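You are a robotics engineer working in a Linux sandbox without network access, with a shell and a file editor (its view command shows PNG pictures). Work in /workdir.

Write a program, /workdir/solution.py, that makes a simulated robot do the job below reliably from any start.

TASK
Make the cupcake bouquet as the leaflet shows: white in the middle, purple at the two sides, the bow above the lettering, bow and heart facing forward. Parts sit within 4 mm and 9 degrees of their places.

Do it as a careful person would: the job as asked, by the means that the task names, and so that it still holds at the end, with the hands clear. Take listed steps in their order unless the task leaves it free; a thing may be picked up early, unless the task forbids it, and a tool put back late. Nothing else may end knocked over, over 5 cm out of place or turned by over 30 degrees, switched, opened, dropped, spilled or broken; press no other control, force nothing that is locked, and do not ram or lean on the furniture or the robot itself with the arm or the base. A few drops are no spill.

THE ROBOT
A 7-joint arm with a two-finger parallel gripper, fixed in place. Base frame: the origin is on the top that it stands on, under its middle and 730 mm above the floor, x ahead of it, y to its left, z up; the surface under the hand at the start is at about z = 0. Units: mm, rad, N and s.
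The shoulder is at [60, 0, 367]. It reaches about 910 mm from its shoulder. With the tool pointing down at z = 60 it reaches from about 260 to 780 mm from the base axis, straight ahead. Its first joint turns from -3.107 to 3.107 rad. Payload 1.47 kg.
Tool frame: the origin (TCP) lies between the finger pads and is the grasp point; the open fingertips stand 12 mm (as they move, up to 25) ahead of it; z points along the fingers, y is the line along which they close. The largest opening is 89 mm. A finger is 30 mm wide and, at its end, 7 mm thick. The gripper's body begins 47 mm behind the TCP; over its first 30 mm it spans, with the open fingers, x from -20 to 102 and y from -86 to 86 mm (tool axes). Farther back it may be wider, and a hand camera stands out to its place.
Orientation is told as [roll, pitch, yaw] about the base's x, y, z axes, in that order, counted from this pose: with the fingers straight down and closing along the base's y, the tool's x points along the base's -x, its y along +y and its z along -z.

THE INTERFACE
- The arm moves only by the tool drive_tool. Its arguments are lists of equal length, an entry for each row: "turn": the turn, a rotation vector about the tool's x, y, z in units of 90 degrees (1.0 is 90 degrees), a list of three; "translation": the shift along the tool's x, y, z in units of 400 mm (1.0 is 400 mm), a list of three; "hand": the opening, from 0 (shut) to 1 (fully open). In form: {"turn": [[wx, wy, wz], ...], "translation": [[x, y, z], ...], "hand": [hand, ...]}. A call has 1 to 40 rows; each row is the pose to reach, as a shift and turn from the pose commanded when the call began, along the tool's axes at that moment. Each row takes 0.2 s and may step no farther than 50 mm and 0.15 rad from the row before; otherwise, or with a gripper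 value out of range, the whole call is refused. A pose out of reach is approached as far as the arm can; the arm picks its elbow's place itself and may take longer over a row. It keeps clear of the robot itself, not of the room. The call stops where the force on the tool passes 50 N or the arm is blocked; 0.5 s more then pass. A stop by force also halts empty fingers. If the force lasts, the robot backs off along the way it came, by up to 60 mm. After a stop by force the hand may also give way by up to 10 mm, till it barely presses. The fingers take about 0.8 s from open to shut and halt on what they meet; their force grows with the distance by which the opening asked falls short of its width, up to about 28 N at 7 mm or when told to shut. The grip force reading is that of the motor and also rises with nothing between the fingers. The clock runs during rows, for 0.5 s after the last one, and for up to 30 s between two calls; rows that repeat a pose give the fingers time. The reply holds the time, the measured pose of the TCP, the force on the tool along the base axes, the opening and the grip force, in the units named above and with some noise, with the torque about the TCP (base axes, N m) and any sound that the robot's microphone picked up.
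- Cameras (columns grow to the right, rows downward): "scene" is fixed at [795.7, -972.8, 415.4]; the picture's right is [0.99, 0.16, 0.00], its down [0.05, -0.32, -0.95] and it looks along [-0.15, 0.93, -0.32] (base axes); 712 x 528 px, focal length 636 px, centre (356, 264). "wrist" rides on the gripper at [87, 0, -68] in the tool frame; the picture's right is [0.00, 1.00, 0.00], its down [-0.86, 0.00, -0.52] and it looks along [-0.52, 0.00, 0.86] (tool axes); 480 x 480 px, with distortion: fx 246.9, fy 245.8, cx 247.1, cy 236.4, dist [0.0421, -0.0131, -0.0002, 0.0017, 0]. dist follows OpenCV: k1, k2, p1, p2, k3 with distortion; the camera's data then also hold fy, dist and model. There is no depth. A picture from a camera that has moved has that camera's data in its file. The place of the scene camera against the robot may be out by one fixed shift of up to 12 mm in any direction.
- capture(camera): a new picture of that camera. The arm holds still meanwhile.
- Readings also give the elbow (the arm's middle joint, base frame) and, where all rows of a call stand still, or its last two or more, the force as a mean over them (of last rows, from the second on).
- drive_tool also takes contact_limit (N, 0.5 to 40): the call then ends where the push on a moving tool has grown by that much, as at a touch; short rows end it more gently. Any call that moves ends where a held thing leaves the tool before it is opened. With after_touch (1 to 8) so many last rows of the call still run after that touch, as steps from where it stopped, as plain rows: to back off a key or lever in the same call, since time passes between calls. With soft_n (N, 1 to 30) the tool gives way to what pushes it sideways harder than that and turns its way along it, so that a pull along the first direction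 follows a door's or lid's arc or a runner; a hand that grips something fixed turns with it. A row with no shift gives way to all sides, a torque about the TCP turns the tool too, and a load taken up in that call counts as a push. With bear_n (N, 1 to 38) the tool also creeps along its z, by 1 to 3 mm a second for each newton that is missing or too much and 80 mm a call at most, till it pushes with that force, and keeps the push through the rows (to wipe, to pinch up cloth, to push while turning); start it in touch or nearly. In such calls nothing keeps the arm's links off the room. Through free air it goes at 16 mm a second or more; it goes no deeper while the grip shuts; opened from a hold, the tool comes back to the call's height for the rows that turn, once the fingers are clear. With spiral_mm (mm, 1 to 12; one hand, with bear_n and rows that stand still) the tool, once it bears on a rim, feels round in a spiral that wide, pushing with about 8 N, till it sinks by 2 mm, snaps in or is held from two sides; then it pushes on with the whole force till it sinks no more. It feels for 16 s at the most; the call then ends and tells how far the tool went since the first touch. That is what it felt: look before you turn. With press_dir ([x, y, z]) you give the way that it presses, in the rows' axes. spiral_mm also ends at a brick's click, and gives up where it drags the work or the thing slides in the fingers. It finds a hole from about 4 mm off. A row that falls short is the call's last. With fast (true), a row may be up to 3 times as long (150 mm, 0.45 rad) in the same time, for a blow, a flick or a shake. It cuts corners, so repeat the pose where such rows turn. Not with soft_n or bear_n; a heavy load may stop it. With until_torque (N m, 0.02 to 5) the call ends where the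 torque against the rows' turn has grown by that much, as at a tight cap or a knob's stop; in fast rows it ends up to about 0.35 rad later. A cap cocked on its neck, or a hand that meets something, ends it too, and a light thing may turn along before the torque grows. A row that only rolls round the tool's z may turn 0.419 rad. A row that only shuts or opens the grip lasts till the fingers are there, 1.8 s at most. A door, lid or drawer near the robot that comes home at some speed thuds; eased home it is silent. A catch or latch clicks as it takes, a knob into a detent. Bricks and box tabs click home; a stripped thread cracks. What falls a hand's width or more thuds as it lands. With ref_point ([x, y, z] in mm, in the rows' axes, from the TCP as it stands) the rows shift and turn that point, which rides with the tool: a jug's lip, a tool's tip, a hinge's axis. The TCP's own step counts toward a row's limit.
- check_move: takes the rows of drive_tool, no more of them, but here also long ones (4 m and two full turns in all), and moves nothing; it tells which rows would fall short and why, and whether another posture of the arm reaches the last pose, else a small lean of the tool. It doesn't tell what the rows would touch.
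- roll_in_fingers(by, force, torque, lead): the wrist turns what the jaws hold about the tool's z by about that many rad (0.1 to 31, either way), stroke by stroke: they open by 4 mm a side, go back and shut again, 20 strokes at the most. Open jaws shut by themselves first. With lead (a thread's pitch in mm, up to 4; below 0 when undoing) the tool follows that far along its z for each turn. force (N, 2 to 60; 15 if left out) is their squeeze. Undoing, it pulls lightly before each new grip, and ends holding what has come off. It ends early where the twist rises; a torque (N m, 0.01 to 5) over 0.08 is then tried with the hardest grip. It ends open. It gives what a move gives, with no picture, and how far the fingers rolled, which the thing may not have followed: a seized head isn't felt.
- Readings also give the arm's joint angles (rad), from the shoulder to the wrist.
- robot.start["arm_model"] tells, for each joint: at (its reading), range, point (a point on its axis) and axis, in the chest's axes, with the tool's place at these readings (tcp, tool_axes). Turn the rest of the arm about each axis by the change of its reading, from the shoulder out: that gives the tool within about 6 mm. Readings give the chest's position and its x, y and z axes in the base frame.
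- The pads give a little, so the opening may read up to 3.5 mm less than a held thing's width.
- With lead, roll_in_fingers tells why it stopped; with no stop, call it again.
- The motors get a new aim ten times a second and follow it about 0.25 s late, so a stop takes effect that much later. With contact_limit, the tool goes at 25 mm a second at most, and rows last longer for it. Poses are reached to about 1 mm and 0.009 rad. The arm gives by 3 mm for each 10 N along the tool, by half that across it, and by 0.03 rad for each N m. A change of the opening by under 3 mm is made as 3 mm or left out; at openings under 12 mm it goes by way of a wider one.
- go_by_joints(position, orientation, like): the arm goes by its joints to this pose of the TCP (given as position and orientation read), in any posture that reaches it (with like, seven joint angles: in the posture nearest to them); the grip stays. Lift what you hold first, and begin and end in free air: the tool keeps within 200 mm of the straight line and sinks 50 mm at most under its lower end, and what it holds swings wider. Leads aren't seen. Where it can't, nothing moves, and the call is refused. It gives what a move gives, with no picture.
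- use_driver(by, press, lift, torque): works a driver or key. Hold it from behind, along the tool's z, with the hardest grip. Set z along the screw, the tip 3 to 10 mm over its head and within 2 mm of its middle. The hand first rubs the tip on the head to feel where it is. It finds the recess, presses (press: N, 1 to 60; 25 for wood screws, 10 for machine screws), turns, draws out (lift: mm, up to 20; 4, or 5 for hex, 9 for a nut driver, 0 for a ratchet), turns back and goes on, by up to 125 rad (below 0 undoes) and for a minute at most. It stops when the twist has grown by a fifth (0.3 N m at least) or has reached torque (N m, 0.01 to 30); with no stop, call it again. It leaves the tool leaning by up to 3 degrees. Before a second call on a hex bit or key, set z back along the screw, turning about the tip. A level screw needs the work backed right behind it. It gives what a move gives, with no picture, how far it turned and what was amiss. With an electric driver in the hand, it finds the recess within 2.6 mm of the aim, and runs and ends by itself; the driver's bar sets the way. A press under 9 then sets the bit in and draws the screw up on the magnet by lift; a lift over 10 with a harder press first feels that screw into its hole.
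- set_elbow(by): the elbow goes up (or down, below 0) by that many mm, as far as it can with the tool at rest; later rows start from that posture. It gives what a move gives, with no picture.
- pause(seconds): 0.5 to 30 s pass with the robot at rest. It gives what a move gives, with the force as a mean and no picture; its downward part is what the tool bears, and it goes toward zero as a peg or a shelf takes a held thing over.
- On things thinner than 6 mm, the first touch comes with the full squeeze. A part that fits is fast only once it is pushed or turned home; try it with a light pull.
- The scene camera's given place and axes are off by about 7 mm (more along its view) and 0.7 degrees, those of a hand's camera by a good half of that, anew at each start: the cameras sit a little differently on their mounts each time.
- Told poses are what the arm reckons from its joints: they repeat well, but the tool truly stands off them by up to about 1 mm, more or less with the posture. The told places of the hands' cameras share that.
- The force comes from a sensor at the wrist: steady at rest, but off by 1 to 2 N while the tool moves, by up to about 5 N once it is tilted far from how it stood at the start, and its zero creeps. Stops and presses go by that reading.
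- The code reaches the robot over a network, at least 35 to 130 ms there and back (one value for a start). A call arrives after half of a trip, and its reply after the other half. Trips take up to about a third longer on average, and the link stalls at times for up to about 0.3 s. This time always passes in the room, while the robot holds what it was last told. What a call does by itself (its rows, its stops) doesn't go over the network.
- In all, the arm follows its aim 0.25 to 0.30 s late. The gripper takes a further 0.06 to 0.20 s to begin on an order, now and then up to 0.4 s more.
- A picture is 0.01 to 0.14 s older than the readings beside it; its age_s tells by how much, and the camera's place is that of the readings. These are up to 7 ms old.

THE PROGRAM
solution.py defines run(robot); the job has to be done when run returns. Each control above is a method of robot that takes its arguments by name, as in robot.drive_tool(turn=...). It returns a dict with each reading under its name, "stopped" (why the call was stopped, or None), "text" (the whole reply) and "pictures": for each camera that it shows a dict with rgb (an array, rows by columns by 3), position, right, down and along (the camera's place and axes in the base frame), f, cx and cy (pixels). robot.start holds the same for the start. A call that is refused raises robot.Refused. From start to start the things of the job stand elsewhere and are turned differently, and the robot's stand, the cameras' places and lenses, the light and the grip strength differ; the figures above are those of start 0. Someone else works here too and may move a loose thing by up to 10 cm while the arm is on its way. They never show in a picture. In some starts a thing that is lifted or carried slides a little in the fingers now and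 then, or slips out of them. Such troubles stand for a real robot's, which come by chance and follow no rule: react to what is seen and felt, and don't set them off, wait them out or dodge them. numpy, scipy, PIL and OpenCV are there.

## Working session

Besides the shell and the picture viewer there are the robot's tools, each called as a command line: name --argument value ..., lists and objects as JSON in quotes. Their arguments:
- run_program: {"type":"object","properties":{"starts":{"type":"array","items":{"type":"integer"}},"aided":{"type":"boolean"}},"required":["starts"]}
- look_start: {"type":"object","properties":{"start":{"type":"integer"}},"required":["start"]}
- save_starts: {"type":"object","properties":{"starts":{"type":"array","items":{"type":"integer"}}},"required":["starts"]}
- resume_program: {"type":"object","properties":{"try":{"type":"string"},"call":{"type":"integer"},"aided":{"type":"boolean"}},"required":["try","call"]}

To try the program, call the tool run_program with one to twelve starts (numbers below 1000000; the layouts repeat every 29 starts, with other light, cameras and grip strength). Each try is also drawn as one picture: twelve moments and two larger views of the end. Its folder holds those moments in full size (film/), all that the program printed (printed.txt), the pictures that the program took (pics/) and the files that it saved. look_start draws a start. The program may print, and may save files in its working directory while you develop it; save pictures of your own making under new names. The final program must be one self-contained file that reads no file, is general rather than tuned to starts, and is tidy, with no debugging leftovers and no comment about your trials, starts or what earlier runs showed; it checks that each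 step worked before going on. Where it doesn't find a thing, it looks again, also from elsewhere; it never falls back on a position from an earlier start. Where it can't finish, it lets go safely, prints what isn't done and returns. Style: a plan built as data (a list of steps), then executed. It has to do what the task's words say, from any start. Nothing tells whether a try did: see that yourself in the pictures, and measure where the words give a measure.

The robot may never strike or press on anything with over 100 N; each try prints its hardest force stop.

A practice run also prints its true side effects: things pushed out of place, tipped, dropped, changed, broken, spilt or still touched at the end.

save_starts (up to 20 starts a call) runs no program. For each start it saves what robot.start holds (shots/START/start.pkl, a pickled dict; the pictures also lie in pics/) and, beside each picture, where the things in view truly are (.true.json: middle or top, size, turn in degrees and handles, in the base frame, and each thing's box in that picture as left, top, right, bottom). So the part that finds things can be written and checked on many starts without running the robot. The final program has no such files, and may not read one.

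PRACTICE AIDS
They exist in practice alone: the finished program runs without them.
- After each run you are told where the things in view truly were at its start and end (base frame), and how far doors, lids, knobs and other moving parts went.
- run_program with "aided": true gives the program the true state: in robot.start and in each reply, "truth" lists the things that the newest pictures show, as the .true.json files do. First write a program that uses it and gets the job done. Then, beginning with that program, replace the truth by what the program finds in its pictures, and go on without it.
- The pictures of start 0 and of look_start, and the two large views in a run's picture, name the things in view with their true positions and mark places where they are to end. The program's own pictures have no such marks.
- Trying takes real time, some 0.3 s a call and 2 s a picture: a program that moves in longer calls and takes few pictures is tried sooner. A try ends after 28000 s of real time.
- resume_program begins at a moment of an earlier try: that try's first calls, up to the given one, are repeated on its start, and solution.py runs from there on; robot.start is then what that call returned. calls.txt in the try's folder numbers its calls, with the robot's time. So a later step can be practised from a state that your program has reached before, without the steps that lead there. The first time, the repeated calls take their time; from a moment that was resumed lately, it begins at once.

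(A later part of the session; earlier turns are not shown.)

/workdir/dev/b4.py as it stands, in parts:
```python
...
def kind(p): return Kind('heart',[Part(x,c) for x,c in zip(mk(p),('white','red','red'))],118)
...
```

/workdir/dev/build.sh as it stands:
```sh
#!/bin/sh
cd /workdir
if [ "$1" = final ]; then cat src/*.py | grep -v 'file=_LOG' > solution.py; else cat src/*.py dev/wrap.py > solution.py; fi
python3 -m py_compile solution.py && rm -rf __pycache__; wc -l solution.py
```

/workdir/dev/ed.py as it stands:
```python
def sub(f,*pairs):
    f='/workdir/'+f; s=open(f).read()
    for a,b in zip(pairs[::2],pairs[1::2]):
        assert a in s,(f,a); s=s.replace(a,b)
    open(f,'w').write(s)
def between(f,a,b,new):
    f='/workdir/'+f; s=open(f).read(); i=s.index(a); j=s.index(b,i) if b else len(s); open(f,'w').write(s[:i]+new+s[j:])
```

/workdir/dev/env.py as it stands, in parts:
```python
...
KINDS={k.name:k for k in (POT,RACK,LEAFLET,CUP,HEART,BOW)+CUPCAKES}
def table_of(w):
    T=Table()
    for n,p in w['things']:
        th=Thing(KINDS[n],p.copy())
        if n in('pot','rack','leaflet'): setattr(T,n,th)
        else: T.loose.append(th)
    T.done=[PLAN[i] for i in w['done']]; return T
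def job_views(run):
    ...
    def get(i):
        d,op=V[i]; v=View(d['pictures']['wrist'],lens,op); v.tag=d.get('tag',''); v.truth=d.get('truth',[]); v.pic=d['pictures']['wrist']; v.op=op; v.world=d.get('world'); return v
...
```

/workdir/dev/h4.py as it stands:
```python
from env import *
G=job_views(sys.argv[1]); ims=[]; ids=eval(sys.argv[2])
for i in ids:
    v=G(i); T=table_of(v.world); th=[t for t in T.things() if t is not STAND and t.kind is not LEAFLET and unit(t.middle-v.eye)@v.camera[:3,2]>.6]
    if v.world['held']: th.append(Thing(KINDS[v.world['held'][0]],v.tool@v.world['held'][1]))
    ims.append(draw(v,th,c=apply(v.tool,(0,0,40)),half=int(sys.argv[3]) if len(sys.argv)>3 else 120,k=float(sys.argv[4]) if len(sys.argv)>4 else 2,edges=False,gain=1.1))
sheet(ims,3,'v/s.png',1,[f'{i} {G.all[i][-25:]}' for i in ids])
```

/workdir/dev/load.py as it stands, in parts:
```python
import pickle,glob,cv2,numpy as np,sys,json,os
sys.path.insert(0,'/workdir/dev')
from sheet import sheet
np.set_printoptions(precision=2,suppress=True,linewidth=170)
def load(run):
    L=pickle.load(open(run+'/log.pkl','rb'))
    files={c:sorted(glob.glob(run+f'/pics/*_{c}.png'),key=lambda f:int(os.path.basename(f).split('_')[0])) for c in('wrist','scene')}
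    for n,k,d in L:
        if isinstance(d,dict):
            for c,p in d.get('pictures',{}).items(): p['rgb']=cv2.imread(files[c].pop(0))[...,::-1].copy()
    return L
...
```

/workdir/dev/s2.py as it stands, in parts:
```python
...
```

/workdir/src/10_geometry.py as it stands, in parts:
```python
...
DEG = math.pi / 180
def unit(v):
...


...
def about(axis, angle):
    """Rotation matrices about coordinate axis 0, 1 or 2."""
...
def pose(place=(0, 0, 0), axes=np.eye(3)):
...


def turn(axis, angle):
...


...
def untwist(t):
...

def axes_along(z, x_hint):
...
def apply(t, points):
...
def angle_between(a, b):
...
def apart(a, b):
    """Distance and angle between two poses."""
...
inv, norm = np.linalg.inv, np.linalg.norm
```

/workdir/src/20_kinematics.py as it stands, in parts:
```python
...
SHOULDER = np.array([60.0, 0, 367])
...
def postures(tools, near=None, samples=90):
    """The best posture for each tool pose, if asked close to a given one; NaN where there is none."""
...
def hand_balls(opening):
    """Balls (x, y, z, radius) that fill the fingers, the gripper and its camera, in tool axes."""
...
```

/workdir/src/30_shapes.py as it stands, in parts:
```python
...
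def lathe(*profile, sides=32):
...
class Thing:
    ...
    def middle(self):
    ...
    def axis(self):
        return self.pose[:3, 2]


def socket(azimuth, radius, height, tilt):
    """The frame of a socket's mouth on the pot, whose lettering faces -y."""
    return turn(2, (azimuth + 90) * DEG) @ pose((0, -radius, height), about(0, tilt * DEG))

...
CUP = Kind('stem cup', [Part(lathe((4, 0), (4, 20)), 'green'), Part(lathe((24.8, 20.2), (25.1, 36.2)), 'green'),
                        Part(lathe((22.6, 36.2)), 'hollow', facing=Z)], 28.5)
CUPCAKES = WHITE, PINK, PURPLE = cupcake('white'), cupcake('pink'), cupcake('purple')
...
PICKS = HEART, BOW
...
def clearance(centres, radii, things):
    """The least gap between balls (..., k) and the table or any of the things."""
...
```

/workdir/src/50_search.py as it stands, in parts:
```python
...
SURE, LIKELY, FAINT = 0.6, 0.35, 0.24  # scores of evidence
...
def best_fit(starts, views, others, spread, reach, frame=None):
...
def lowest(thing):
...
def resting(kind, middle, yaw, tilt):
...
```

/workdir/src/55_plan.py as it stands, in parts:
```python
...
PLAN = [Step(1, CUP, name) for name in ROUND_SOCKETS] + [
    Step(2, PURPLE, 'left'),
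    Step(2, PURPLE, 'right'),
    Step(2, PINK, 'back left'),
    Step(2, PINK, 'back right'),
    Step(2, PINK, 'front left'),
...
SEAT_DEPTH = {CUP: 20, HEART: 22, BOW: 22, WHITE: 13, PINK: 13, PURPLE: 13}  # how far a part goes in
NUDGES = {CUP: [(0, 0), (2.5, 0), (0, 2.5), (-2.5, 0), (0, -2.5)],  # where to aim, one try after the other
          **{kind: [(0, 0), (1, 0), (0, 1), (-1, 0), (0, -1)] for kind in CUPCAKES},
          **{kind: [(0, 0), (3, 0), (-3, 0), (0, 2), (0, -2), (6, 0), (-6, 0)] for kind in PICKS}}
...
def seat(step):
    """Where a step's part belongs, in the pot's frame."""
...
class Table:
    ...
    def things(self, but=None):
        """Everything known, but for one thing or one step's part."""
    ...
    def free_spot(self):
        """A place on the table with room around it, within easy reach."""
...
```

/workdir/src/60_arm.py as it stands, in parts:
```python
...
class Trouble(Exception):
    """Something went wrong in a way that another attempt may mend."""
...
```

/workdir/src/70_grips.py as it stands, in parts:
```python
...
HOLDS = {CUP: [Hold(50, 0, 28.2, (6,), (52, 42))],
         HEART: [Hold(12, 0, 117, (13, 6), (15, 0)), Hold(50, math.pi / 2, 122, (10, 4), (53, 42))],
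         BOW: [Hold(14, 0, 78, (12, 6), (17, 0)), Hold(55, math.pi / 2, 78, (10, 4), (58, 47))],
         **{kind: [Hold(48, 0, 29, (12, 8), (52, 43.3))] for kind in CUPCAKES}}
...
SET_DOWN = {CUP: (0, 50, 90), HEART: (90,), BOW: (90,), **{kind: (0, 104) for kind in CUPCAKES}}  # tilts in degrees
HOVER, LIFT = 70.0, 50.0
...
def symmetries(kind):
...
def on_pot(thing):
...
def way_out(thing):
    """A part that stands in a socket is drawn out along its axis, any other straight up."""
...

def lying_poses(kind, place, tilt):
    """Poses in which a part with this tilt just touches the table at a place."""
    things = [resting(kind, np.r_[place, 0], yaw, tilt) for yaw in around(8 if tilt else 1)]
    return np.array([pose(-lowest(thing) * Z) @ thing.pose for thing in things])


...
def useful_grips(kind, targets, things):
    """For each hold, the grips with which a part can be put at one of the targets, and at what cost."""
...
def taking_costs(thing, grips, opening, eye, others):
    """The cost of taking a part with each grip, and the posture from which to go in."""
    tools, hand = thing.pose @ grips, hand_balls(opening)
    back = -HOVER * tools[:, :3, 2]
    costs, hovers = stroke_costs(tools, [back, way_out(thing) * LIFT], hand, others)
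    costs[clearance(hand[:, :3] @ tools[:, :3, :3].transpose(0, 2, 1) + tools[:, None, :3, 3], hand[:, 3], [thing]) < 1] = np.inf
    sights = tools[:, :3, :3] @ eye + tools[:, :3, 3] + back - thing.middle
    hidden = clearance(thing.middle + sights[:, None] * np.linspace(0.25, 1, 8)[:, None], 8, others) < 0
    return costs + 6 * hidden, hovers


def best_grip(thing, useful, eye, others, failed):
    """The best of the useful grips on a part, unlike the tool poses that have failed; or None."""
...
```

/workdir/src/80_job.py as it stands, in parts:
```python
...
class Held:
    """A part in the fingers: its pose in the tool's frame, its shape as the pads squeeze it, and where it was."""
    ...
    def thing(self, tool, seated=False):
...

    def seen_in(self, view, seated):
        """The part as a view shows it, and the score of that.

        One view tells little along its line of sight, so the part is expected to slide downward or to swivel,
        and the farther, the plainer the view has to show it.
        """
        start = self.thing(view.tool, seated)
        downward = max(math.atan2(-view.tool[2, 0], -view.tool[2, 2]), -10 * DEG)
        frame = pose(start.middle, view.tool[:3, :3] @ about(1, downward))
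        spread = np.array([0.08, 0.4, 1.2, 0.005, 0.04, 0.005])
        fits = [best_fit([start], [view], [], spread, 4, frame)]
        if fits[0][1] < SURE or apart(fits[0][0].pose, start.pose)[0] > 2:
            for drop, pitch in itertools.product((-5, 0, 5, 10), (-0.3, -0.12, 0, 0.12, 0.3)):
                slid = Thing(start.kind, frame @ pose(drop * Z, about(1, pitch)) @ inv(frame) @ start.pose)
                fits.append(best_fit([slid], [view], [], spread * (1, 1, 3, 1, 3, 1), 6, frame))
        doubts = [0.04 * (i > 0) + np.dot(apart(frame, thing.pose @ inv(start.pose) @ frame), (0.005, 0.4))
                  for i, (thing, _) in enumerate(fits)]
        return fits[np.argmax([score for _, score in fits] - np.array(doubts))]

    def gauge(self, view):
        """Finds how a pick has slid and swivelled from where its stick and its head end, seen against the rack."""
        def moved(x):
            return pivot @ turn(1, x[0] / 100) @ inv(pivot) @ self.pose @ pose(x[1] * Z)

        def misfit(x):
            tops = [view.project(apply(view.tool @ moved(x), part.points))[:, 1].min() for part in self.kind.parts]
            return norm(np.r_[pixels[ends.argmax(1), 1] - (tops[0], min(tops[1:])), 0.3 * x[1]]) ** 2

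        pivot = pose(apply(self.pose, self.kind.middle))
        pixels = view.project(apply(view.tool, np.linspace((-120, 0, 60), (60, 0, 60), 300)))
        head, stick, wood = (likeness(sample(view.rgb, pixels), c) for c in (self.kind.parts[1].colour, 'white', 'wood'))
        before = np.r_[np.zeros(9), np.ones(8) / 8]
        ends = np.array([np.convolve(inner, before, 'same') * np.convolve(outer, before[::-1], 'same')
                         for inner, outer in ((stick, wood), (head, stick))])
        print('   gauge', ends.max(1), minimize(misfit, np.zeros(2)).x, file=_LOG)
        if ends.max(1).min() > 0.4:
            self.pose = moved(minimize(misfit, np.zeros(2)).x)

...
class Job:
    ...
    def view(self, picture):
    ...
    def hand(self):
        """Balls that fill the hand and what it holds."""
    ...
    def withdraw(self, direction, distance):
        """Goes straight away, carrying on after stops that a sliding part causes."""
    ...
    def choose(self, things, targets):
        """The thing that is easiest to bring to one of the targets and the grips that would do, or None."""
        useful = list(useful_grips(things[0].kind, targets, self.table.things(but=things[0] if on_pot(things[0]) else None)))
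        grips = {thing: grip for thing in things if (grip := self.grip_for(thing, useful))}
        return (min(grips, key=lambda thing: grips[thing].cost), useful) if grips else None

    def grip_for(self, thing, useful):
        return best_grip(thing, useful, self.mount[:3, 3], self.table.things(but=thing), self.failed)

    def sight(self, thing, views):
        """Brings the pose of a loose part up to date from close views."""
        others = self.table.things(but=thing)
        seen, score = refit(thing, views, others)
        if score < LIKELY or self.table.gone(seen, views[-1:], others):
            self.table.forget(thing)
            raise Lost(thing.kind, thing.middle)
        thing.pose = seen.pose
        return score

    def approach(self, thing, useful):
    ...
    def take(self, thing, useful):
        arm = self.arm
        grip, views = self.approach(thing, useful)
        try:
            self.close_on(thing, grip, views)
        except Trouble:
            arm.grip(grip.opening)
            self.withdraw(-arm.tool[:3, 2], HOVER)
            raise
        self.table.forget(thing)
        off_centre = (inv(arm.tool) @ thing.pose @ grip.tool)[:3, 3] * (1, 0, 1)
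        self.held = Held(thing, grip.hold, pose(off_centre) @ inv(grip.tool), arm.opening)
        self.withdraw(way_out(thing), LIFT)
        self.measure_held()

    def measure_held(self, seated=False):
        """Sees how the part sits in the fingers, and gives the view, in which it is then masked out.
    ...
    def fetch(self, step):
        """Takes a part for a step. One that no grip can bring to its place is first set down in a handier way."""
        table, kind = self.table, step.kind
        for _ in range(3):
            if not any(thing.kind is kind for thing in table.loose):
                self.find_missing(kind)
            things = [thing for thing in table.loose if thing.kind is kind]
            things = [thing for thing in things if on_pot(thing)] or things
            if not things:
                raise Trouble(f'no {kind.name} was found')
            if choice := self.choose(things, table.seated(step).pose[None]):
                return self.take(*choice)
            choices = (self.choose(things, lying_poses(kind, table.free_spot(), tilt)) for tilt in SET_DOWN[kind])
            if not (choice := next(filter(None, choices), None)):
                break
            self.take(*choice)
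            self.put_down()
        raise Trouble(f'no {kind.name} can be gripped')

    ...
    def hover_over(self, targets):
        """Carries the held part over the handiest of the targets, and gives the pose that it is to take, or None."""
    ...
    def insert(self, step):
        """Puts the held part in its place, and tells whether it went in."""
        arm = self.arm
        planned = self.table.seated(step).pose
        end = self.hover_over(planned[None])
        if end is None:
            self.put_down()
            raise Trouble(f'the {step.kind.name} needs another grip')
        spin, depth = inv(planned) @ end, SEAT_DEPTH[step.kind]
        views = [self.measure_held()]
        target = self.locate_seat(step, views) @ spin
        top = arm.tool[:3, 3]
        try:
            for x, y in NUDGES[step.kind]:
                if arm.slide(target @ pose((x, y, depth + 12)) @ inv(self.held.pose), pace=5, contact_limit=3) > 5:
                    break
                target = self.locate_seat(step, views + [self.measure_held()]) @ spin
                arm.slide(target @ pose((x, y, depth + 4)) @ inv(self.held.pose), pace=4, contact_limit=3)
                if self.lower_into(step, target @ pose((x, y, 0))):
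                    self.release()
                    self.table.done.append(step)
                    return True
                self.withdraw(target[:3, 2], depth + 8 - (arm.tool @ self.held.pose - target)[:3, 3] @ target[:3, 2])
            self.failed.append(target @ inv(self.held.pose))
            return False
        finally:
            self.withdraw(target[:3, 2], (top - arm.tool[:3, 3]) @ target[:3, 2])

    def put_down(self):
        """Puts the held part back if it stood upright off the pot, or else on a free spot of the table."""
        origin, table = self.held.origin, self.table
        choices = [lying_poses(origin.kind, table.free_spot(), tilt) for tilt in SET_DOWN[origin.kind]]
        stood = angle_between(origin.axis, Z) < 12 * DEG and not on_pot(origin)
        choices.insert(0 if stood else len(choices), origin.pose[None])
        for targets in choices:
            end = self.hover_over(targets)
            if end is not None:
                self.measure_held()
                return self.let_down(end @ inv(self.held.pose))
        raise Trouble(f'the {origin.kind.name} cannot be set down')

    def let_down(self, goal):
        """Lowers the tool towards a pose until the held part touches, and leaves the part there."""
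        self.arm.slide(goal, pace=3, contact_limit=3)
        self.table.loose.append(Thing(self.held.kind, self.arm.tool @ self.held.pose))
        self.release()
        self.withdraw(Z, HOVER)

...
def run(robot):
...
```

```bash
cd /workdir && python3 - <<'E'
import sys; sys.path.insert(0,'dev')
from ed import *
f='src/80_job.py'
sub(f,'''        thing.pose = seen.pose
        return score
''','''        across = thing.pose[:3, 0]
        if thing.kind in PICKS:
            across = seen.pose[:3, 0] * math.copysign(1, seen.pose[:3, 0] @ across)
        thing.pose = pose(seen.pose[:3, 3], axes_along(seen.axis, across))  # of all that look alike, the least turned
        return score
''')
sub(f,'''        self.withdraw(way_out(thing), LIFT)
        self.measure_held()
''','''        for stroke in lifts(thing, self.table.things()):
            self.withdraw(unit(stroke), norm(stroke))
        self.measure_held()
''')
between(f,'    def put_down(self):','    def let_down(','''    def put_down(self, back=True):
        """Puts the held part back if it stood upright off the pot, or else on a free spot of the table."""
        origin = self.held.origin
        choices = [lying_poses(origin.kind, self.table.free_spot(), tilt) for tilt in SET_DOWN[origin.kind]]
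        if back and angle_between(origin.axis, Z) < 12 * DEG and not on_pot(origin):
            choices.insert(0, origin.pose[None])
        for targets in choices:
            end = self.hover_over(targets)
            if end is not None:
                self.measure_held()
                return self.let_down(end @ inv(self.held.pose))
        raise Trouble(f'the {origin.kind.name} cannot be set down')

''')
sub(f,'''            self.take(*choice)
            self.put_down()''','''            self.take(*choice)
            self.put_down(back=False)''')
sub(f,'''        """The thing that is easiest to bring to one of the targets and the grips that would do, or None."""
''','''        """The thing that is easiest to bring to one of the targets and the grips that would do, or None.

        Things close to the pot go first, before the bouquet grows over them.
        """
        def effort(thing):
            return norm((thing.middle - self.table.pot.middle)[:2]) > 160, grips[thing].cost

''',"min(grips, key=lambda thing: grips[thing].cost)","min(grips, key=effort)")
f='src/70_grips.py'
sub(f,'''def lying_poses(''','''def lifts(thing, others):
    """The strokes that draw a part out of its socket, if it is in one, and up past whatever overhangs it."""
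    points = apply(thing.pose, np.vstack([part.points[::2] for part in thing.kind.parts]))

    def gaps(*ends):
        track = np.concatenate([np.linspace(a, b, 5)[1:] for a, b in itertools.pairwise((*ends, ends[-1] + LIFT * Z))])
        return clearance(points + track[:, None], 0, others)

    drawn = way_out(thing) * (SEAT_DEPTH[thing.kind] + 6) * (lowest(thing) > 5)
    if on_pot(thing) or gaps(drawn, LIFT * Z).min() > 4:
        return [way_out(thing) * LIFT]
    ends = lathe((20, LIFT), (45, LIFT), (45, drawn[2] + 20), sides=12)
    room = np.array([gaps(drawn, end) for end in ends])
    end = ends[np.argmax(np.minimum(room.min(1), 4) + room.mean(1) / 20 - norm(ends[:, :2], axis=1) / 40)]
    return [drawn, end - drawn] if drawn.any() else [end]


def lying_poses(''',"[back, way_out(thing) * LIFT]","[back, sum(lifts(thing, others))]")
E
cat > dev/w3.py <<'E'
from env import *
W=pickle.load(open('v/worlds.pkl','rb'))
for s in sorted(W):
    T=table_of(W[s]); T.done=PLAN[:7]
    for t in T.loose:
        l=lifts(t,T.things(but=t))
        if len(l)>1 or norm(l[0][:2])>0: print(s,t.kind.name,t.middle.round(),round(lowest(t)),np.round(l).tolist())
E
time python3 dev/w3.py
```

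```text
0 stem cup [156. 225.  35.] 7 [[0.0, 0.0, 26.0], [0.0, 45.0, 20.0]]
0 bow [280. 223.  83.] 5 [[39.0, 22.0, 50.0]]
2 stem cup [ 724. -224.   23.] -3 [[10.0, 17.0, 50.0]]
4 bow [215. 619.  82.] 4 [[39.0, -23.0, 50.0]]
8 bow [394. 512.  83.] 5 [[-39.0, -22.0, 50.0]]
20 bow [ 760. -353.   82.] 4 [[-0.0, -45.0, 50.0]]
28 pink cupcake [168.  13.  32.] 3 [[39.0, 22.0, 50.0]]
real	0m1.457s
user	0m1.355s
sys	0m0.079s
```

```bash
cd /workdir && python3 - <<'E'
import sys; sys.path.insert(0,'dev')
from ed import *
f='src/70_grips.py'
sub(f,'''    drawn = way_out(thing) * (SEAT_DEPTH[thing.kind] + 6) * (lowest(thing) > 5)
''','''    drawn = (SEAT_DEPTH[thing.kind] + 6) * Z * (thing.kind not in CUPCAKES and thing.tilt < 12 * DEG)
''')
sub('src/30_shapes.py','''        return self.pose[:3, 2]
''','''        return self.pose[:3, 2]

    @property
    def tilt(self):
        return angle_between(self.axis, Z)
''')
import re,glob
for g in glob.glob('src/[4-8]*.py'):
    s=open(g).read(); s=re.sub(r'angle_between\((\w+)\.axis, Z\)',r'\1.tilt',s); open(g,'w').write(s)
f='src/80_job.py'
between(f,'    def seen_in(','    def gauge(','''    def seen_in(self, view, seated):
        """The part as a view shows it, and the score of that.

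        One view tells little along its line of sight, so the part is moved along that only if it has plainly slid.
        """
        start = self.thing(view.tool, seated)
        frame = pose(start.middle, axes_along(start.middle - view.eye, view.tool[:3, 0]))
        seen, score = best_fit([start], [view], [], (1, 0.4, 0.05, 0.005, 0.04, 0.005), 4, frame)
        slid = norm(seen.middle - start.middle) > 2.2
        if score > SURE and not slid:
            return seen, score
        fits = [(score - 0.05 * slid, seen, score)]
        for shift, pitch in itertools.product((-6, 0, 6), (0, -0.2, 0.2, -0.5, 0.5, -0.9, 0.9)):
            guess = Thing(start.kind, frame @ pose(shift * X, about(1, pitch)) @ inv(frame) @ start.pose)
            seen, score = best_fit([guess], [view], [], (4, 0.4, 2.5, 0.005, 0.1, 0.005), 6, frame)
            doubt = 0.03 + np.dot(apart(frame, seen.pose @ inv(start.pose) @ frame), (0.003, 0.2))
            fits.append((score - doubt, seen, score))
        return max(fits, key=lambda entry: entry[0])[1:]

''')
E
cat > dev/h6.py <<'E'
from env import *
from multiprocessing import Pool
np.set_printoptions(precision=1,suppress=True,linewidth=170)
def work(run):
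    G=job_views(run); out=[]; rng=np.random.default_rng(1); P0=None
    for i,tag in G.all.items():
        if not tag.endswith('measure_held'): continue
        v=G(i); name,P=v.world['held']; kind=KINDS[name]
        if kind in PICKS or (run.endswith('034_start0') and (i>386 or 138<i<144)) or (run.endswith('034_start8') and 199<i<246): continue
        if 'take' in tag: P0=P
        seated='lower_into' in tag
        H=Held(Thing(kind,np.eye(4)),HOLDS[kind][0],P0,v.op); true=H.thing(v.tool); R=axes_along(true.axis,v.tool[:3,0])
        def err(t): return np.r_[((t.pose-true.pose)[:3,3]@R)[[0,2]],(untwist(t.pose@inv(true.pose))[3:]@R)[1]/DEG]
        t,sc=H.seen_in(v,seated); out.append((run,i,name,seated,-1,sc,err(t)))
        if rng.random()<0.3:
            k=rng.integers(4); d=np.array([X,-X,Z,-Z])[k]*6; m=pose(apply(P0,kind.middle))
            H.pose=pose(d)@m@turn(1,rng.normal()*3*DEG)@inv(m)@P0
            t,sc=H.seen_in(v,seated); out.append((run,i,name,seated,k,sc,err(t)))
    return out
runs=sorted(sum([glob.glob('runs/'+a+'*') for a in sys.argv[1:]],[]))
with Pool(2) as p: R=sum(p.map(work,runs),[])
for cake in (0,1):
  for seated in (0,1):
    for sl in (0,1):
        E=np.array([r[-1] for r in R if ('cake' in r[2])==cake and r[3]==seated and (r[4]>=0)==sl])
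        print('cake' if cake else 'cup','seated' if seated else 'free','slid' if sl else 'still',len(E),'mean',E.mean(0),'p90',np.percentile(abs(E),90,axis=0),'max',abs(E).max(0))
for r in R:
    if abs(r[-1][0])>(4 if r[4]>=0 else 3) or abs(r[-1][2])>8: print(r[0][5:],*r[1:5],f'{r[5]:.2f}',r[6])
E
time python3 dev/h6.py 034 028 029_start0 029_start4
```

```text
cup free still 158 mean [-0.1  0.  -0. ] p90 [0.8 0.6 1.3] max [5.1 2.8 5.4]
cup free slid 37 mean [-1.4 -0.3  0.6] p90 [4.4 1.5 2.1] max [6.5 2.8 7.8]
cup seated still 56 mean [-0.2  0.1  0. ] p90 [1.3 0.7 1.3] max [2.8 1.5 4.5]
cup seated slid 30 mean [-1.3 -0.2  0.3] p90 [4.7 2.4 2.3] max [7.9 3.2 4.5]
cake free still 118 mean [-1.3 -0.5  1.1] p90 [3.4 1.9 5. ] max [5.4 3.2 8. ]
cake free slid 36 mean [-1.3 -0.8  0.5] p90 [3.5 2.6 5. ] max [4.2 4.  5.7]
cake seated still 39 mean [-0.4 -0.3  0.9] p90 [3.2 1.3 5.8] max [6.2 1.9 7.2]
cake seated slid 16 mean [-0.3  0.2  0.9] p90 [7.8 1.9 9.2] max [12.   2.1 10.3]
028_start11 118 stem cup False 1 0.77 [-4.3 -0.6  0.3]
028_start11 121 stem cup True 1 0.46 [-5.3 -0.8  0.6]
028_start11 142 stem cup False -1 0.69 [-5.1 -2.8  5.4]
028_start11 202 stem cup False 2 0.62 [-6.5 -2.2  2. ]
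028_start11 207 stem cup True 1 0.49 [-7.2 -2.4  2.1]
028_start11 228 purple cupcake False -1 0.59 [-3.6 -1.2  3.9]
028_start11 231 purple cupcake False -1 0.65 [-3.1 -1.   3.3]
028_start11 231 purple cupcake False 2 0.67 [-4.2 -1.6  4. ]
028_start11 233 purple cupcake False -1 0.55 [-5.2 -2.   5. ]
028_start11 236 purple cupcake True -1 0.60 [-5.1 -1.3  5.7]
028_start11 264 purple cupcake True 3 0.47 [ 5.9  1.6 -2.9]
028_start11 333 pink cupcake False -1 0.62 [-3.4 -1.4  2.1]
028_start11 339 pink cupcake False -1 0.52 [-3.8 -0.9  3.3]
028_start11 342 pink cupcake True 0 0.59 [ 4.1  0.7 -1.3]
028_start11 359 pink cupcake False -1 0.62 [-3.9  0.2  2.7]
028_start11 366 pink cupcake True 1 0.32 [-6.6  1.3  3.6]
028_start11 382 white cupcake False -1 0.69 [-4.  -1.1  4.6]
028_start11 385 white cupcake False -1 0.66 [-4.  -1.4  4. ]
028_start11 387 white cupcake False -1 0.52 [-5.4 -1.5  5.1]
028_start11 390 white cupcake True 2 0.51 [-5.5 -1.7  4.6]
028_start20 292 pink cupcake True -1 0.52 [-4.1 -0.2  6.7]
028_start20 388 white cupcake True -1 0.52 [-6.2  1.9  7. ]
028_start20 388 white cupcake True 2 0.54 [-12.    0.6  10.3]
029_start0 120 stem cup False 1 0.75 [-4.5 -0.5  1. ]
029_start4 245 purple cupcake True 3 0.51 [ 5.2  1.3 -6. ]
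029_start4 321 pink cupcake False -1 0.49 [-4.3 -1.6  3.3]
029_start4 324 pink cupcake True 0 0.63 [ 5.9  0.6 -5.4]
034_start0 118 stem cup False 1 0.75 [-4.9 -0.4  1.1]
034_start0 123 stem cup True 1 0.57 [-4.6 -0.2  1. ]
034_start0 169 stem cup True 1 0.43 [-7.9 -2.5  2.2]
034_start0 237 stem cup False 2 0.76 [-4.8 -1.9  7.8]
034_start0 378 pink cupcake False -1 0.62 [-4.2 -1.7  2. ]
034_start0 380 pink cupcake False -1 0.63 [-3.2 -1.2  1.2]
034_start8 322 pink cupcake True 1 0.48 [-5.4 -0.8  1.8]
034_start8 355 pink cupcake True 0 0.40 [ 5.3  2.1 -0.5]
034_start8 408 pink cupcake False -1 0.64 [-5.3 -1.   8. ]
034_start8 411 pink cupcake False -1 0.60 [-3.2 -1.3  0.9]
034_start8 413 pink cupcake False -1 0.54 [-4.6 -1.6  3.7]
034_start9 244 purple cupcake True -1 0.42 [ 3.   0.7 -0.1]
034_start9 244 purple cupcake True 3 0.46 [ 7.9  2.  -2.5]
034_start9 266 pink cupcake False -1 0.49 [-3.5 -0.2  7.7]
034_start9 322 pink cupcake True 0 0.44 [ 6.9 -0.1 -3.9]
034_start9 347 pink cupcake True 1 0.43 [-7.  -1.3  9.8]
034_start9 372 white cupcake True -1 0.43 [-3.9 -0.4  7.2]
034_start9 372 white cupcake True 2 0.46 [-7.7 -1.4  8.6]
real	0m52.139s
user	1m37.633s
sys	0m0.927s
```

```bash
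cd /workdir && python3 - <<'E'
import sys; sys.path.insert(0,'dev')
from ed import *
f='src/80_job.py'
between(f,'    def seen_in(','    def gauge(','''    def seen_in(self, view, seated):
        """The part as a view shows it, and the score of that.

        One view tells little along its line of sight, so the part is only shifted across that and swivelled,
        and the farther, the plainer the view has to show it.
        """
        start = self.thing(view.tool, seated)
        frame = pose(start.middle, axes_along(start.middle - view.eye, view.tool[:3, 0]))
        spread = np.array([1, 0.4, 0.05, 0.005, 0.04, 0.005])
        fits = [best_fit([start], [view], [], spread, 4, frame)]
        if fits[0][1] < SURE or apart(fits[0][0].pose, start.pose)[0] > 2:
            for shift, pitch in itertools.product((-6, 0, 6), (-0.9, -0.6, -0.3, -0.12, 0, 0.12, 0.3, 0.6, 0.9)):
                slid = Thing(start.kind, frame @ pose(shift * X, about(1, pitch)) @ inv(frame) @ start.pose)
                fits.append(best_fit([slid], [view], [], spread * (3, 1, 1, 1, 3, 1), 6, frame))
        doubts = [0.04 * (i > 0) + np.dot(apart(frame, thing.pose @ inv(start.pose) @ frame), (0.005, 0.3))
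                  for i, (thing, _) in enumerate(fits)]
        return fits[np.argmax([score for _, score in fits] - np.array(doubts))]

''')
E
time python3 dev/h6.py 034 028 029_start0 029_start4 | head -30; python3 dev/s2.py 034 | cut -c1-250; python3 - <<'E'
import sys; sys.path.insert(0,'/workdir/dev')
from env import *
G=job_views('runs/034_start0'); v=G(140); name,P=v.world['held']; H=Held(Thing(CUP,np.eye(4)),HOLDS[CUP][0],P,v.op); t,s=H.seen_in(v,False); print(s,t.tilt/DEG,apply(inv(v.tool)@t.pose,18.5*Z))
E
```

```text
cup free still 158 mean [-0.   0.1 -0. ] p90 [0.8 0.6 1.3] max [2.7 0.9 4.9]
cup free slid 37 mean [-2.7 -1.   1.3] p90 [5.7 3.8 3.9] max [ 7.8  4.6 10.4]
cup seated still 56 mean [-0.1  0.1 -0. ] p90 [1.2 0.7 1.3] max [2.7 0.9 4.5]
cup seated slid 30 mean [-1.1 -1.5 -0.4] p90 [5.  4.3 4.1] max [6.  4.9 7.2]
cake free still 118 mean [-0.4 -0.1  1. ] p90 [1.9 0.8 4. ] max [3.5 2.2 7.7]
cake free slid 36 mean [-1.3 -0.9  0.6] p90 [7.1 3.8 5.9] max [8.6 4.6 9.8]
cake seated still 39 mean [-0.1 -0.3  0.5] p90 [1.9 1.  3.2] max [3.  1.6 6.6]
cake seated slid 16 mean [-0.9 -0.3  1. ] p90 [8.3 2.4 8. ] max [10.1  5.  11.7]
028_start11 50 stem cup False 3 0.58 [ 5.1  2.7 -3.8]
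028_start11 116 stem cup False 1 0.79 [-4.6 -0.7  0.5]
028_start11 118 stem cup False 1 0.76 [-4.6 -0.6  0.4]
028_start11 121 stem cup True 1 0.45 [-4.6 -0.6  0.4]
028_start11 175 stem cup False 1 0.65 [-5.5 -0.9  2.3]
028_start11 202 stem cup False 2 0.61 [-4.7 -1.9  1.6]
028_start11 207 stem cup True 1 0.45 [-5.  -2.   1.8]
028_start11 231 purple cupcake False 2 0.64 [-6.  -2.6  5.4]
028_start11 264 purple cupcake True 3 0.47 [ 5.1  1.3 -2.6]
028_start11 281 pink cupcake False 1 0.59 [-4.8 -2.4  2.2]
028_start11 307 pink cupcake False 0 0.45 [ 7.2  1.5 -6.5]
028_start11 333 pink cupcake False 1 0.58 [-5.  -2.1  2.3]
028_start11 342 pink cupcake True 0 0.57 [ 5.3  0.9 -2. ]
028_start11 366 pink cupcake True 1 0.32 [-6.6  1.3  3.6]
028_start11 390 white cupcake True 2 0.50 [-6.6 -1.8  5.6]
028_start20 49 stem cup False 3 0.64 [ 4.9  2.1 -2.8]
028_start20 106 stem cup False 1 0.49 [-5.9 -2.7  3.9]
028_start20 135 stem cup False 1 0.71 [-5.3 -2.3  3. ]
028_start20 156 stem cup False 1 0.76 [-4.8 -2.7  2.5]
028_start20 163 stem cup True 2 0.69 [-5.1 -3.1  4.6]
028_start20 236 purple cupcake False 3 0.34 [ 7.4  1.2 -6.8]
028_start20 260 purple cupcake False 0 0.40 [ 6.   2.3 -4.8]
runs/034_start0
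[ 0.19  0.16  0.45 -0.   -0.   -0.  ]
right        [ 0.5 -0.5  0.8] t26 [71.0, 127.0] [ 0.5 -3.3  0.9] t26 [89.0, 159.0]
back right   [-0.2 -0.5  0.7] t25 [67.0, 131.0] [ 0.2 -2.3  0.3] t25 [88.0, 161.0]
back left    [ 0.3 -0.7  0.6] t25 [67.0, 131.0] [ 0.4 -2.6  0.3] t25 [90.0, 159.0]
left         [ 0.3 -0.8  0.8] t26 [68.0, 131.0] [ 0.9 -3.1  0.6] t26 [89.0, 159.0]
front left   [-0.5 -0.4  0.8] t25 [69.0, 130.0] [-0.6 -2.9  0.8] t25 [88.0, 161.0]
front right  [-0.7 -0.3  0.8] t26 [67.0, 131.0] [-0.7 -2.1  0.5] t26 [89.0, 160.0]
middle       [-0.2 -0.2  1. ] t0 [98.0, 135.0] [ 1.3 -0.3  0.5] t0 [121.0, 169.0]
back        
front        [-0.1 -1.3  0.7] t38 [71.0, 154.0]
runs/034_start4
[ 0.85  0.32 -0.31 -0.    0.    0.  ]
right        [ 0.7 -0.9  0.9] t22 [68.0, 129.0]
back right   [-0.2 -0.8  0.9] t22 [68.0, 129.0]
back left    [-0.7 -0.4  0.7] t22 [72.0, 126.0]
left         [0.3 0.2 0.4] t22 [71.0, 127.0]
front left   [ 0.6 -0.   0.5] t22 [70.0, 127.0]
front right  [ 0.5 -0.6  0.8] t22 [69.0, 129.0]
middle      
back        
front       
runs/034_start8
[-0.48  1.    0.35  0.    0.   -0.  ]
right        [ 0.1 -0.2  0.7] t25 [70.0, 128.0] [ 0.  -3.   0.8] t26 [89.0, 160.0]
back right   [0.1 0.1 0.5] t25 [70.0, 129.0] [-0.2 -2.7  0.6] t25 [92.0, 157.0]
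back left    [ 0.7 -1.   0.9] t26 [67.0, 131.0] [ 0.8 -2.7  0.6] t26 [88.0, 160.0]
left         [-0.4 -0.5  0.7] t25 [70.0, 128.0] [-0.4 -3.2  0.7] t25 [88.0, 160.0]
front left   [-0.5 -0.9  0.9] t26 [71.0, 128.0] [-0.  -3.2  0.7] t26 [90.0, 158.0]
front right  [-0.2 -0.1  0.6] t25 [67.0, 131.0] [-0.4 -2.7  0.6] t25 [89.0, 160.0]
middle       [-0.2 -0.5  1. ] t0 [98.0, 135.0] [-0.2 -0.4  0.5] t0 [121.0, 169.0]
back        
front        [-0.9 -1.8  0.7] t38 [71.0, 153.0]
runs/034_start9
[-0.13 -0.57  1.57 -0.    0.   -0.  ]
right        [ 0.2 -0.2  0.5] t25 [68.0, 130.0] [-0.2 -2.5  0.4] t26 [92.0, 157.0]
back right   [ 0.1 -0.8  1.1] t25 [69.0, 129.0] [ 0.4 -2.6  0.8] t25 [89.0, 160.0]
back left    [ 0.5 -0.7  1.1] t25 [67.0, 131.0] [ 0.5 -2.3  0.7] t25 [90.0, 159.0]
left         [-0.4 -0.2  0.7] t25 [69.0, 129.0] [-0.6 -2.4  0.6] t25 [88.0, 161.0]
front left   [-0.2 -0.5  0.6] t26 [68.0, 131.0] [ 0.2 -2.4  0.3] t26 [92.0, 157.0]
front right  [-0.2 -0.7  0.6] t26 [68.0, 131.0] [-0.2 -2.5  0.2] t26 [90.0, 159.0]
middle       [-0.1 -0.4  1. ] t0 [98.0, 135.0] [ 0.  -1.8  0.5] t0 [121.0, 169.0]
back         [-0.  -0.   1.3] t0 [76.0, 212.0]
front        [-0.9 -1.9  0.5] t38 [71.0, 154.0]
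0.4249671161128118 4.418510690057902 [-0.04  0.13 23.7 ]
real	1m2.726s
user	2m0.346s
sys	0m0.686s
```

```bash
cd /workdir && cat > dev/s4.py <<'E'
from env import *
# true centre of the part in its seat frame from lower_into to check
L=pickle.load(open('runs/'+sys.argv[1]+'/log.pkl','rb')); W=[d['world'] for n,k,d in L if isinstance(d,dict) and d.get('world')][-1]; T=table_of(W)
for st in PLAN[7:14]:
    S=T.pot.pose@seat(st); row=[]
    for i,(n,k,d) in enumerate(L):
        if isinstance(d,dict) and 'position' in d:
            for t in d.get('truth',[]):
                p=apply(inv(S),t['centre'])-24*Z
                if 'cake' in t['name'] and norm(p)<22 and len(row)<4: row.append(f"{i}{d['tag'].split('/')[-2][:5]} {p.round(1)} t{t['tilt']}")
    print(st.socket[:11].ljust(11),*row)
E
python3 dev/s4.py 034_start8; python3 dev/s4.py 034_start9; python3 dev/h4.py runs/034_start0 "[133,140,237]" 120 1.8
```

```text
left        273inser [ 0.   1.5 17.9] t24 274lower [0.  1.5 0.4] t24 276relea [ 0.6 -2.9  0.2] t25 277withd [ 0.6 -2.9  0.2] t25
right       297inser [-1.5  0.5 17.5] t23 298lower [-1.5  0.9  0.9] t23 300relea [-1.  -3.6  0.7] t25 301withd [-1.  -3.6  0.7] t25
back left   320inser [ 0.2  4.6 18.8] t23 321lower [0.6 3.9 1.6] t23 323relea [ 0.9 -1.8 -0.2] t25 324withd [ 0.9 -1.8 -0.2] t25
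back right  353inser [-4.   0.4 20.8] t24 354lower [-3.1  0.3  3.3] t24 356relea [-0.3 -1.7 -0.2] t25 357withd [-0.3 -1.7 -0.2] t25
front left  378inser [ 1.2 -0.3 17.6] t23 379lower [ 1.3 -0.9  0.4] t23 381relea [ 0.9 -3.9  0.7] t25 382withd [ 0.9 -3.9  0.7] t25
front right 414inser [-1.1 -0.2 18.8] t23 415lower [-0.7 -1.   1.6] t23 417relea [-0.5 -3.8  0.7] t25 418withd [-0.5 -3.8  0.7] t25
middle      439inser [-2.  -2.  18.1] t2 440lower [-1.1 -1.9  0.1] t2 442relea [-1.2 -0.9  0.1] t0 443withd [-1.2 -0.9  0.1] t0
left        215inser [ 1.6  0.2 17.4] t23 216lower [ 1.4 -0.1  1.1] t23 218relea [-0.4 -3.5 -0.7] t25 219withd [-1.2 -2.9 -0.9] t25
right       242inser [-0.9 -1.6 19. ] t23 243lower [-1.2 -0.9  1.2] t23 245relea [ 0.4 -3.2 -1. ] t25 246withd [ 0.4 -3.2 -1. ] t25
back left   267inser [-2.8  2.2 20. ] t29 268lower [-2.   0.5  2.2] t26 270relea [ 0.1 -3.3 -0.5] t25 271withd [ 0.1 -3.3 -0.5] t25
back right  296inser [-1.1 -0.8 18. ] t23 297lower [-1.2 -0.9  0.5] t23 299relea [-0.4 -3.7 -0.5] t25 300withd [-0.4 -3.7 -0.5] t25
front left  320inser [ 0.4  0.1 17.1] t23 321lower [ 0.1 -0.4  1. ] t23 323relea [-0.  -2.5 -1.4] t26 324withd [-0.  -2.5 -1.4] t26
front right 345inser [-1.1  0.  17. ] t23 346lower [-1.5 -0.6 -0.2] t23 348relea [ 0.2 -2.8 -1.4] t25 349withd [ 0.2 -2.8 -1.4] t25
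middle      370inser [-1.1 -0.8 17.9] t6 371lower [-0.2 -1.4  0.9] t5 373relea [ 0.6 -2.  -1.1] t0 374withd [ 0.6 -2.  -1.1] t0
```

View /workdir/v/s.png

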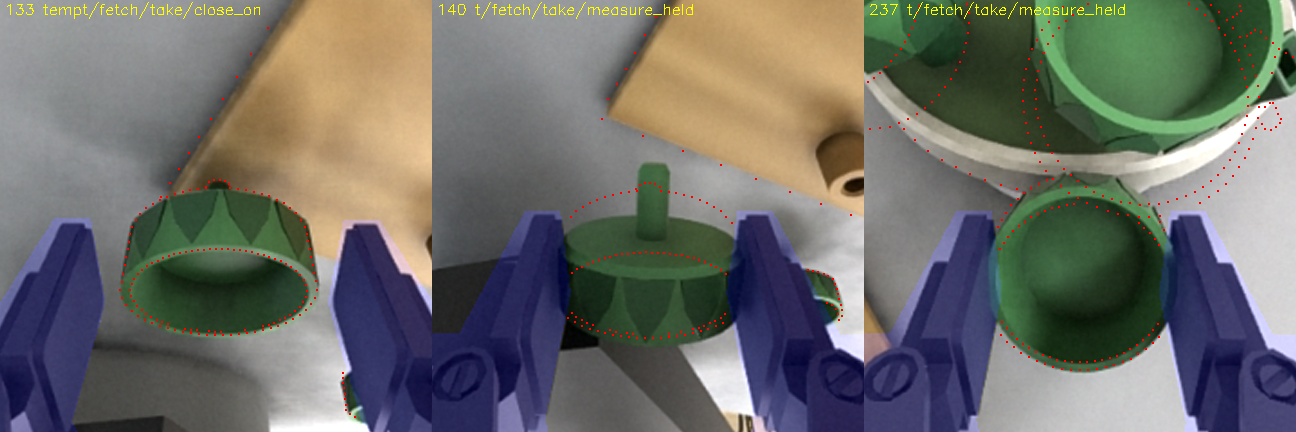

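```bash
cd /workdir && python3 - <<'E'
import sys; sys.path.insert(0,'dev')
from ed import *
f='src/80_job.py'
between(f,'    def seen_in(','    def gauge(','''    def seen_in(self, view, seated):
        """The part as a view shows it, and the score of that.

        The more it has swivelled, the plainer the view has to show that. One view tells little along its line
        of sight, so the part is moved that way only if it has plainly slid.
        """
        def tried(shifts, pitches, spread, reach):
            moves = [pose(shift * X, about(1, pitch)) for shift in shifts for pitch in pitches]
            guesses = [Thing(start.kind, frame @ move @ inv(frame) @ start.pose) for move in moves]
            return [best_fit([guess], [view], [], spread, reach, frame) for guess in guesses]

        def merit(found):
            return found[1] - min(0.4 * apart(found[0].pose, start.pose)[1], 0.12)

        start = self.thing(view.tool, seated)
        frame = pose(start.middle, axes_along(start.middle - view.eye, view.tool[:3, 0]))
        best, = tried([0], [0], (1, 0.4, 0.05, 0.005, 0.04, 0.005), 4)
        if best[1] < SURE or apart(best[0].pose, start.pose)[0] > 2:
            pitches = -0.9, -0.6, -0.3, -0.12, 0, 0.12, 0.3, 0.6, 0.9
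            other = max(tried((-6, 0, 6), pitches, (3, 0.4, 0.05, 0.005, 0.12, 0.005), 6), key=merit)
            best = other if merit(other) > merit(best) + 0.04 else best
        shift = (best[0].middle - start.middle) @ frame[:3, 0]
        if abs(shift) > 2:
            other, = tried([shift], [0], (3, 0.4, 3, 0.005, 0.03, 0.005), 4)
            best = other if merit(other) > merit(best) - 0.04 else best
        return best

''')
E
time python3 dev/h6.py 034 028 029_start0 029_start4 | head -8; python3 - <<'E'
import sys; sys.path.insert(0,'/workdir/dev')
from env import *
G=job_views('runs/034_start0'); v=G(140); name,P=v.world['held']; H=Held(Thing(CUP,np.eye(4)),HOLDS[CUP][0],P,v.op); t,s=H.seen_in(v,False); print(s,t.tilt/DEG,apply(inv(v.tool)@t.pose,18.5*Z))
E
```

```text
cup free still 158 mean [-0.   0.1 -0. ] p90 [0.8 0.6 1.3] max [2.7 0.9 4.9]
cup free slid 37 mean [-1.3 -0.5  0.5] p90 [4.4 1.4 1.7] max [6.2 4.8 5.8]
cup seated still 56 mean [-0.1  0.1 -0. ] p90 [1.2 0.7 1.3] max [2.7 0.9 4.5]
cup seated slid 30 mean [-1.  -0.7 -0.1] p90 [2.4 2.7 2.5] max [7.7 6.3 5.1]
cake free still 118 mean [-0.4 -0.1  0.9] p90 [1.6 0.8 3.2] max [3.4 2.7 7.5]
cake free slid 36 mean [-1.  -0.7  0.2] p90 [4.4 3.2 3.3] max [5.7 4.1 5.4]
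cake seated still 39 mean [ 0.1 -0.3  0.2] p90 [1.6 1.  2.7] max [3.  2.4 6.6]
cake seated slid 16 mean [ 0.7  0.1 -0.1] p90 [7.2 2.  4.2] max [10.1  5.   9.3]
0.6422166761337668 51.18919830922917 [ 9.14  0.78 21.78]
real	1m4.027s
user	2m3.250s
sys	0m0.627s
```

```bash
cd /workdir && python3 - <<'E'
import sys; sys.path.insert(0,'dev')
from ed import *
between('src/55_plan.py','NUDGES =','SAG =','''NUDGES = [(0, 0), (3.3, 0), (-3.3, 0), (6.6, 0), (-6.6, 0), (0, 2), (0, -2)]  # aims in turn: along the pads, across them
''')
sub('src/80_job.py','''            for x, y in NUDGES[step.kind]:
''','''            for x, y, _ in NUDGES @ np.array([np.cross(across, Z), across]):
''','''        top = arm.tool[:3, 3]
''','''        top, across = arm.tool[:3, 3], self.held.pose[1, :3]
''')
E
cat > dev/w4.py <<'E'
from env import *
from multiprocessing import Pool
W=pickle.load(open('v/worlds.pkl','rb')); eye=np.array([87,0,-68.])
def pts(t): return apply(t.pose,np.vstack([p.points for p in t.kind.parts]))
def cases(s):
    rng=np.random.default_rng(s)
    for kindset,done,step in (((CUP,),PLAN[:6],PLAN[6]),(CUPCAKES,PLAN[:7],PLAN[7])):
        for j in range(len(table_of(W[s]).loose)):
            T=table_of(W[s]); T.ground=[t.middle[:2] for t in T.loose]; t=T.loose[j]
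            if t.kind not in kindset: continue
            for k in range(30):
                p=t.middle+about(2,rng.uniform(0,6.3))@X*rng.uniform(50,100)
                n=resting(t.kind,np.r_[p[:2],0],rng.uniform(0,6.3),45 if t.kind is CUP else 0); n.pose[2,3]-=lowest(n)
                if clearance(pts(n)[pts(n)[:,2]>6],0,T.things(but=t))>5 and np.abs(apply(inv(T.rack.pose),n.middle)[:2]/(195,95)).max()>1: break
            else: continue
            t.pose=n.pose; T.done=list(done); T.loose=[o for o in T.loose if o is t or o.kind is not CUP and o.kind not in kindset]
            yield T,t,step._replace(kind=t.kind)
def work(s):
    out=[]
    for T,t,step in cases(s):
        U=list(useful_grips(t.kind,T.seated(step).pose[None],T.things())); r=0
        if not best_grip(t,U,eye,T.things(but=t),[]):
            r=2
            for tilt in SET_DOWN[t.kind]:
                if best_grip(t,list(useful_grips(t.kind,lying_poses(t.kind,T.free_spot(),tilt),T.things())),eye,T.things(but=t),[]): r=1; break
        near=min((o for o in T.things(but=t)),key=lambda o:clearance(t.middle[None]+50*Z,0,[o]))
        out.append((s,t.kind is CUP,r,t.middle[:2].round(),near.kind.name,round(norm(t.middle[:2]-T.pot.middle[:2])),round(norm(t.middle[:2]-SHOULDER[:2])),apply(inv(T.leaflet.pose),t.middle)[:2].round()))
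    return out
if __name__=='__main__':
    with Pool(2) as p: R=sum(p.map(work,sorted(W)),[])
    print(Counter((r[1],r[2]) for r in R))
    for r in R:
        if r[2]==2: print(*r)
E
time python3 dev/w4.py
```

```text
Counter({(False, 0): 96, (True, 0): 93, (True, 2): 3, (False, 2): 1, (False, 1): 1})
0 True 2 [173. 136.] stand 400 177 [-705. -443.]
0 False 2 [ 882. -464.] stand 553 944 [ 217. -331.]
18 True 2 [ 872. -230.] stand 558 844 [-987. -264.]
25 True 2 [123. -72.] stand 317 95 [-389. -630.]
real	0m55.602s
user	1m30.022s
sys	0m6.282s
```

```bash
cd /workdir && cat > dev/w5.py <<'E'
from env import *
np.set_printoptions(precision=2,suppress=True,linewidth=170)
G=job_views('runs/034_start4'); eye=np.array([87,0,-68.])
for c in (146,max(G.all)):
    T=table_of(G(c).world); T.ground=[t.middle[:2] for t in T.loose]; print(c,len(T.done),[(t.middle.round(),t.axis.round(2)) for t in T.loose if t.kind is CUP])
    t=[t for t in T.loose if t.kind is CUP and norm(t.middle[:2]-(191,206))<30][0]
    U=list(useful_grips(CUP,T.seated(PLAN[6]).pose[None],T.things())); print(best_grip(t,U,eye,T.things(but=t),[]))
    U=list(useful_grips(CUP,lying_poses(CUP,T.free_spot(),50),T.things()))
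    g=(symmetries(CUP)@U[0][1][:,None]).reshape(-1,4,4); tools=t.pose@g; hand=hand_balls(58)
    gap=clearance(hand[:, :3] @ tools[:, :3, :3].transpose(0, 2, 1) + tools[:, None, :3, 3], hand[:, 3], T.things(but=t))
    for i in np.argsort(-gap)[:5]:
        print(gap[i].round(1),'z',tools[i,:3,2],'y',tools[i,:3,1],{o.kind.name:clearance(apply(tools[i],hand[:,:3]),hand[:,3],[o]).round(1) for o in T.things(but=t) if clearance(apply(tools[i],hand[:,:3]),hand[:,3],[o])<clearance(apply(tools[i],hand[:,:3]),hand[:,3],[])},postures(tools[i:i+1])[0])
E
python3 dev/w5.py; python3 -c "
import pickle; print(sorted(pickle.load(open('/workdir/v/worlds.pkl','rb'))))"; dev/build.sh
```

```text
146 4 [(array([ 91., 546.,  36.]), array([-0.02,  0.02,  1.  ])), (array([ 99., 647.,  26.]), array([-0.6 ,  0.45,  0.66])), (array([188., 211.,  22.]), array([-0.31,  0.65,  0.69]))]
Grip(cost=np.float64(10.538784145476235), hold=Hold(width=50, turn=0, height=28.2, depths=(6,), squeeze=(52, 42)), tool=array([[ 0.43, -0.87,  0.25, -4.23],
       [-0.75, -0.5 , -0.43,  7.32],
       [ 0.5 ,  0.  , -0.87, 42.85],
       [ 0.  ,  0.  ,  0.  ,  1.  ]]), opening=66, posture=array([ 1.12,  0.24, -0.  ,  2.5 , -0.12,  0.87, -1.29]))
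7.3 z [ 0.31 -0.65 -0.69] y [-0.87 -0.49  0.07] {} [ 1.96  0.66 -0.49  2.42 -0.15  0.84  2.62]
5.7 z [ 0.4  -0.78 -0.48] y [-0.87 -0.49  0.07] {} [ 2.05  0.89 -0.5   2.2  -0.09  1.11  2.62]
5.6 z [ 0.31 -0.65 -0.69] y [-0.94 -0.32 -0.12] {} [ 2.27  0.81 -0.73  2.42  0.19  0.85  2.62]
4.0 z [ 0.34 -0.81 -0.48] y [-0.94 -0.32 -0.12] {} [ 2.26  1.04 -0.71  2.16  0.21  1.16  2.62]
2.5 z [ 0.33 -0.44 -0.84] y [-0.94 -0.13 -0.3 ] {} [ 1.05  0.42  0.24  2.61 -0.9   0.73 -2.62]
196 6 [(array([188., 211.,  22.]), array([-0.31,  0.65,  0.69]))]
None
7.3 z [ 0.31 -0.65 -0.69] y [-0.87 -0.49  0.07] {} [ 1.96  0.66 -0.49  2.42 -0.15  0.84  2.62]
5.7 z [ 0.4  -0.78 -0.48] y [-0.87 -0.49  0.07] {} [ 2.05  0.89 -0.5   2.2  -0.09  1.11  2.62]
5.6 z [ 0.31 -0.65 -0.69] y [-0.94 -0.32 -0.12] {} [ 2.27  0.81 -0.73  2.42  0.19  0.85  2.62]
4.0 z [ 0.34 -0.81 -0.48] y [-0.94 -0.32 -0.12] {} [ 2.26  1.04 -0.71  2.16  0.21  1.16  2.62]
0.4 z [ 0.31 -0.65 -0.69] y [0.94 0.13 0.3 ] {} [ 1.42  0.58 -0.02  2.4  -0.53  0.94  0.3 ]
[0, 1, 2, 3, 4, 8, 10, 11, 13, 16, 18, 20, 25, 28]
1860 solution.py
```

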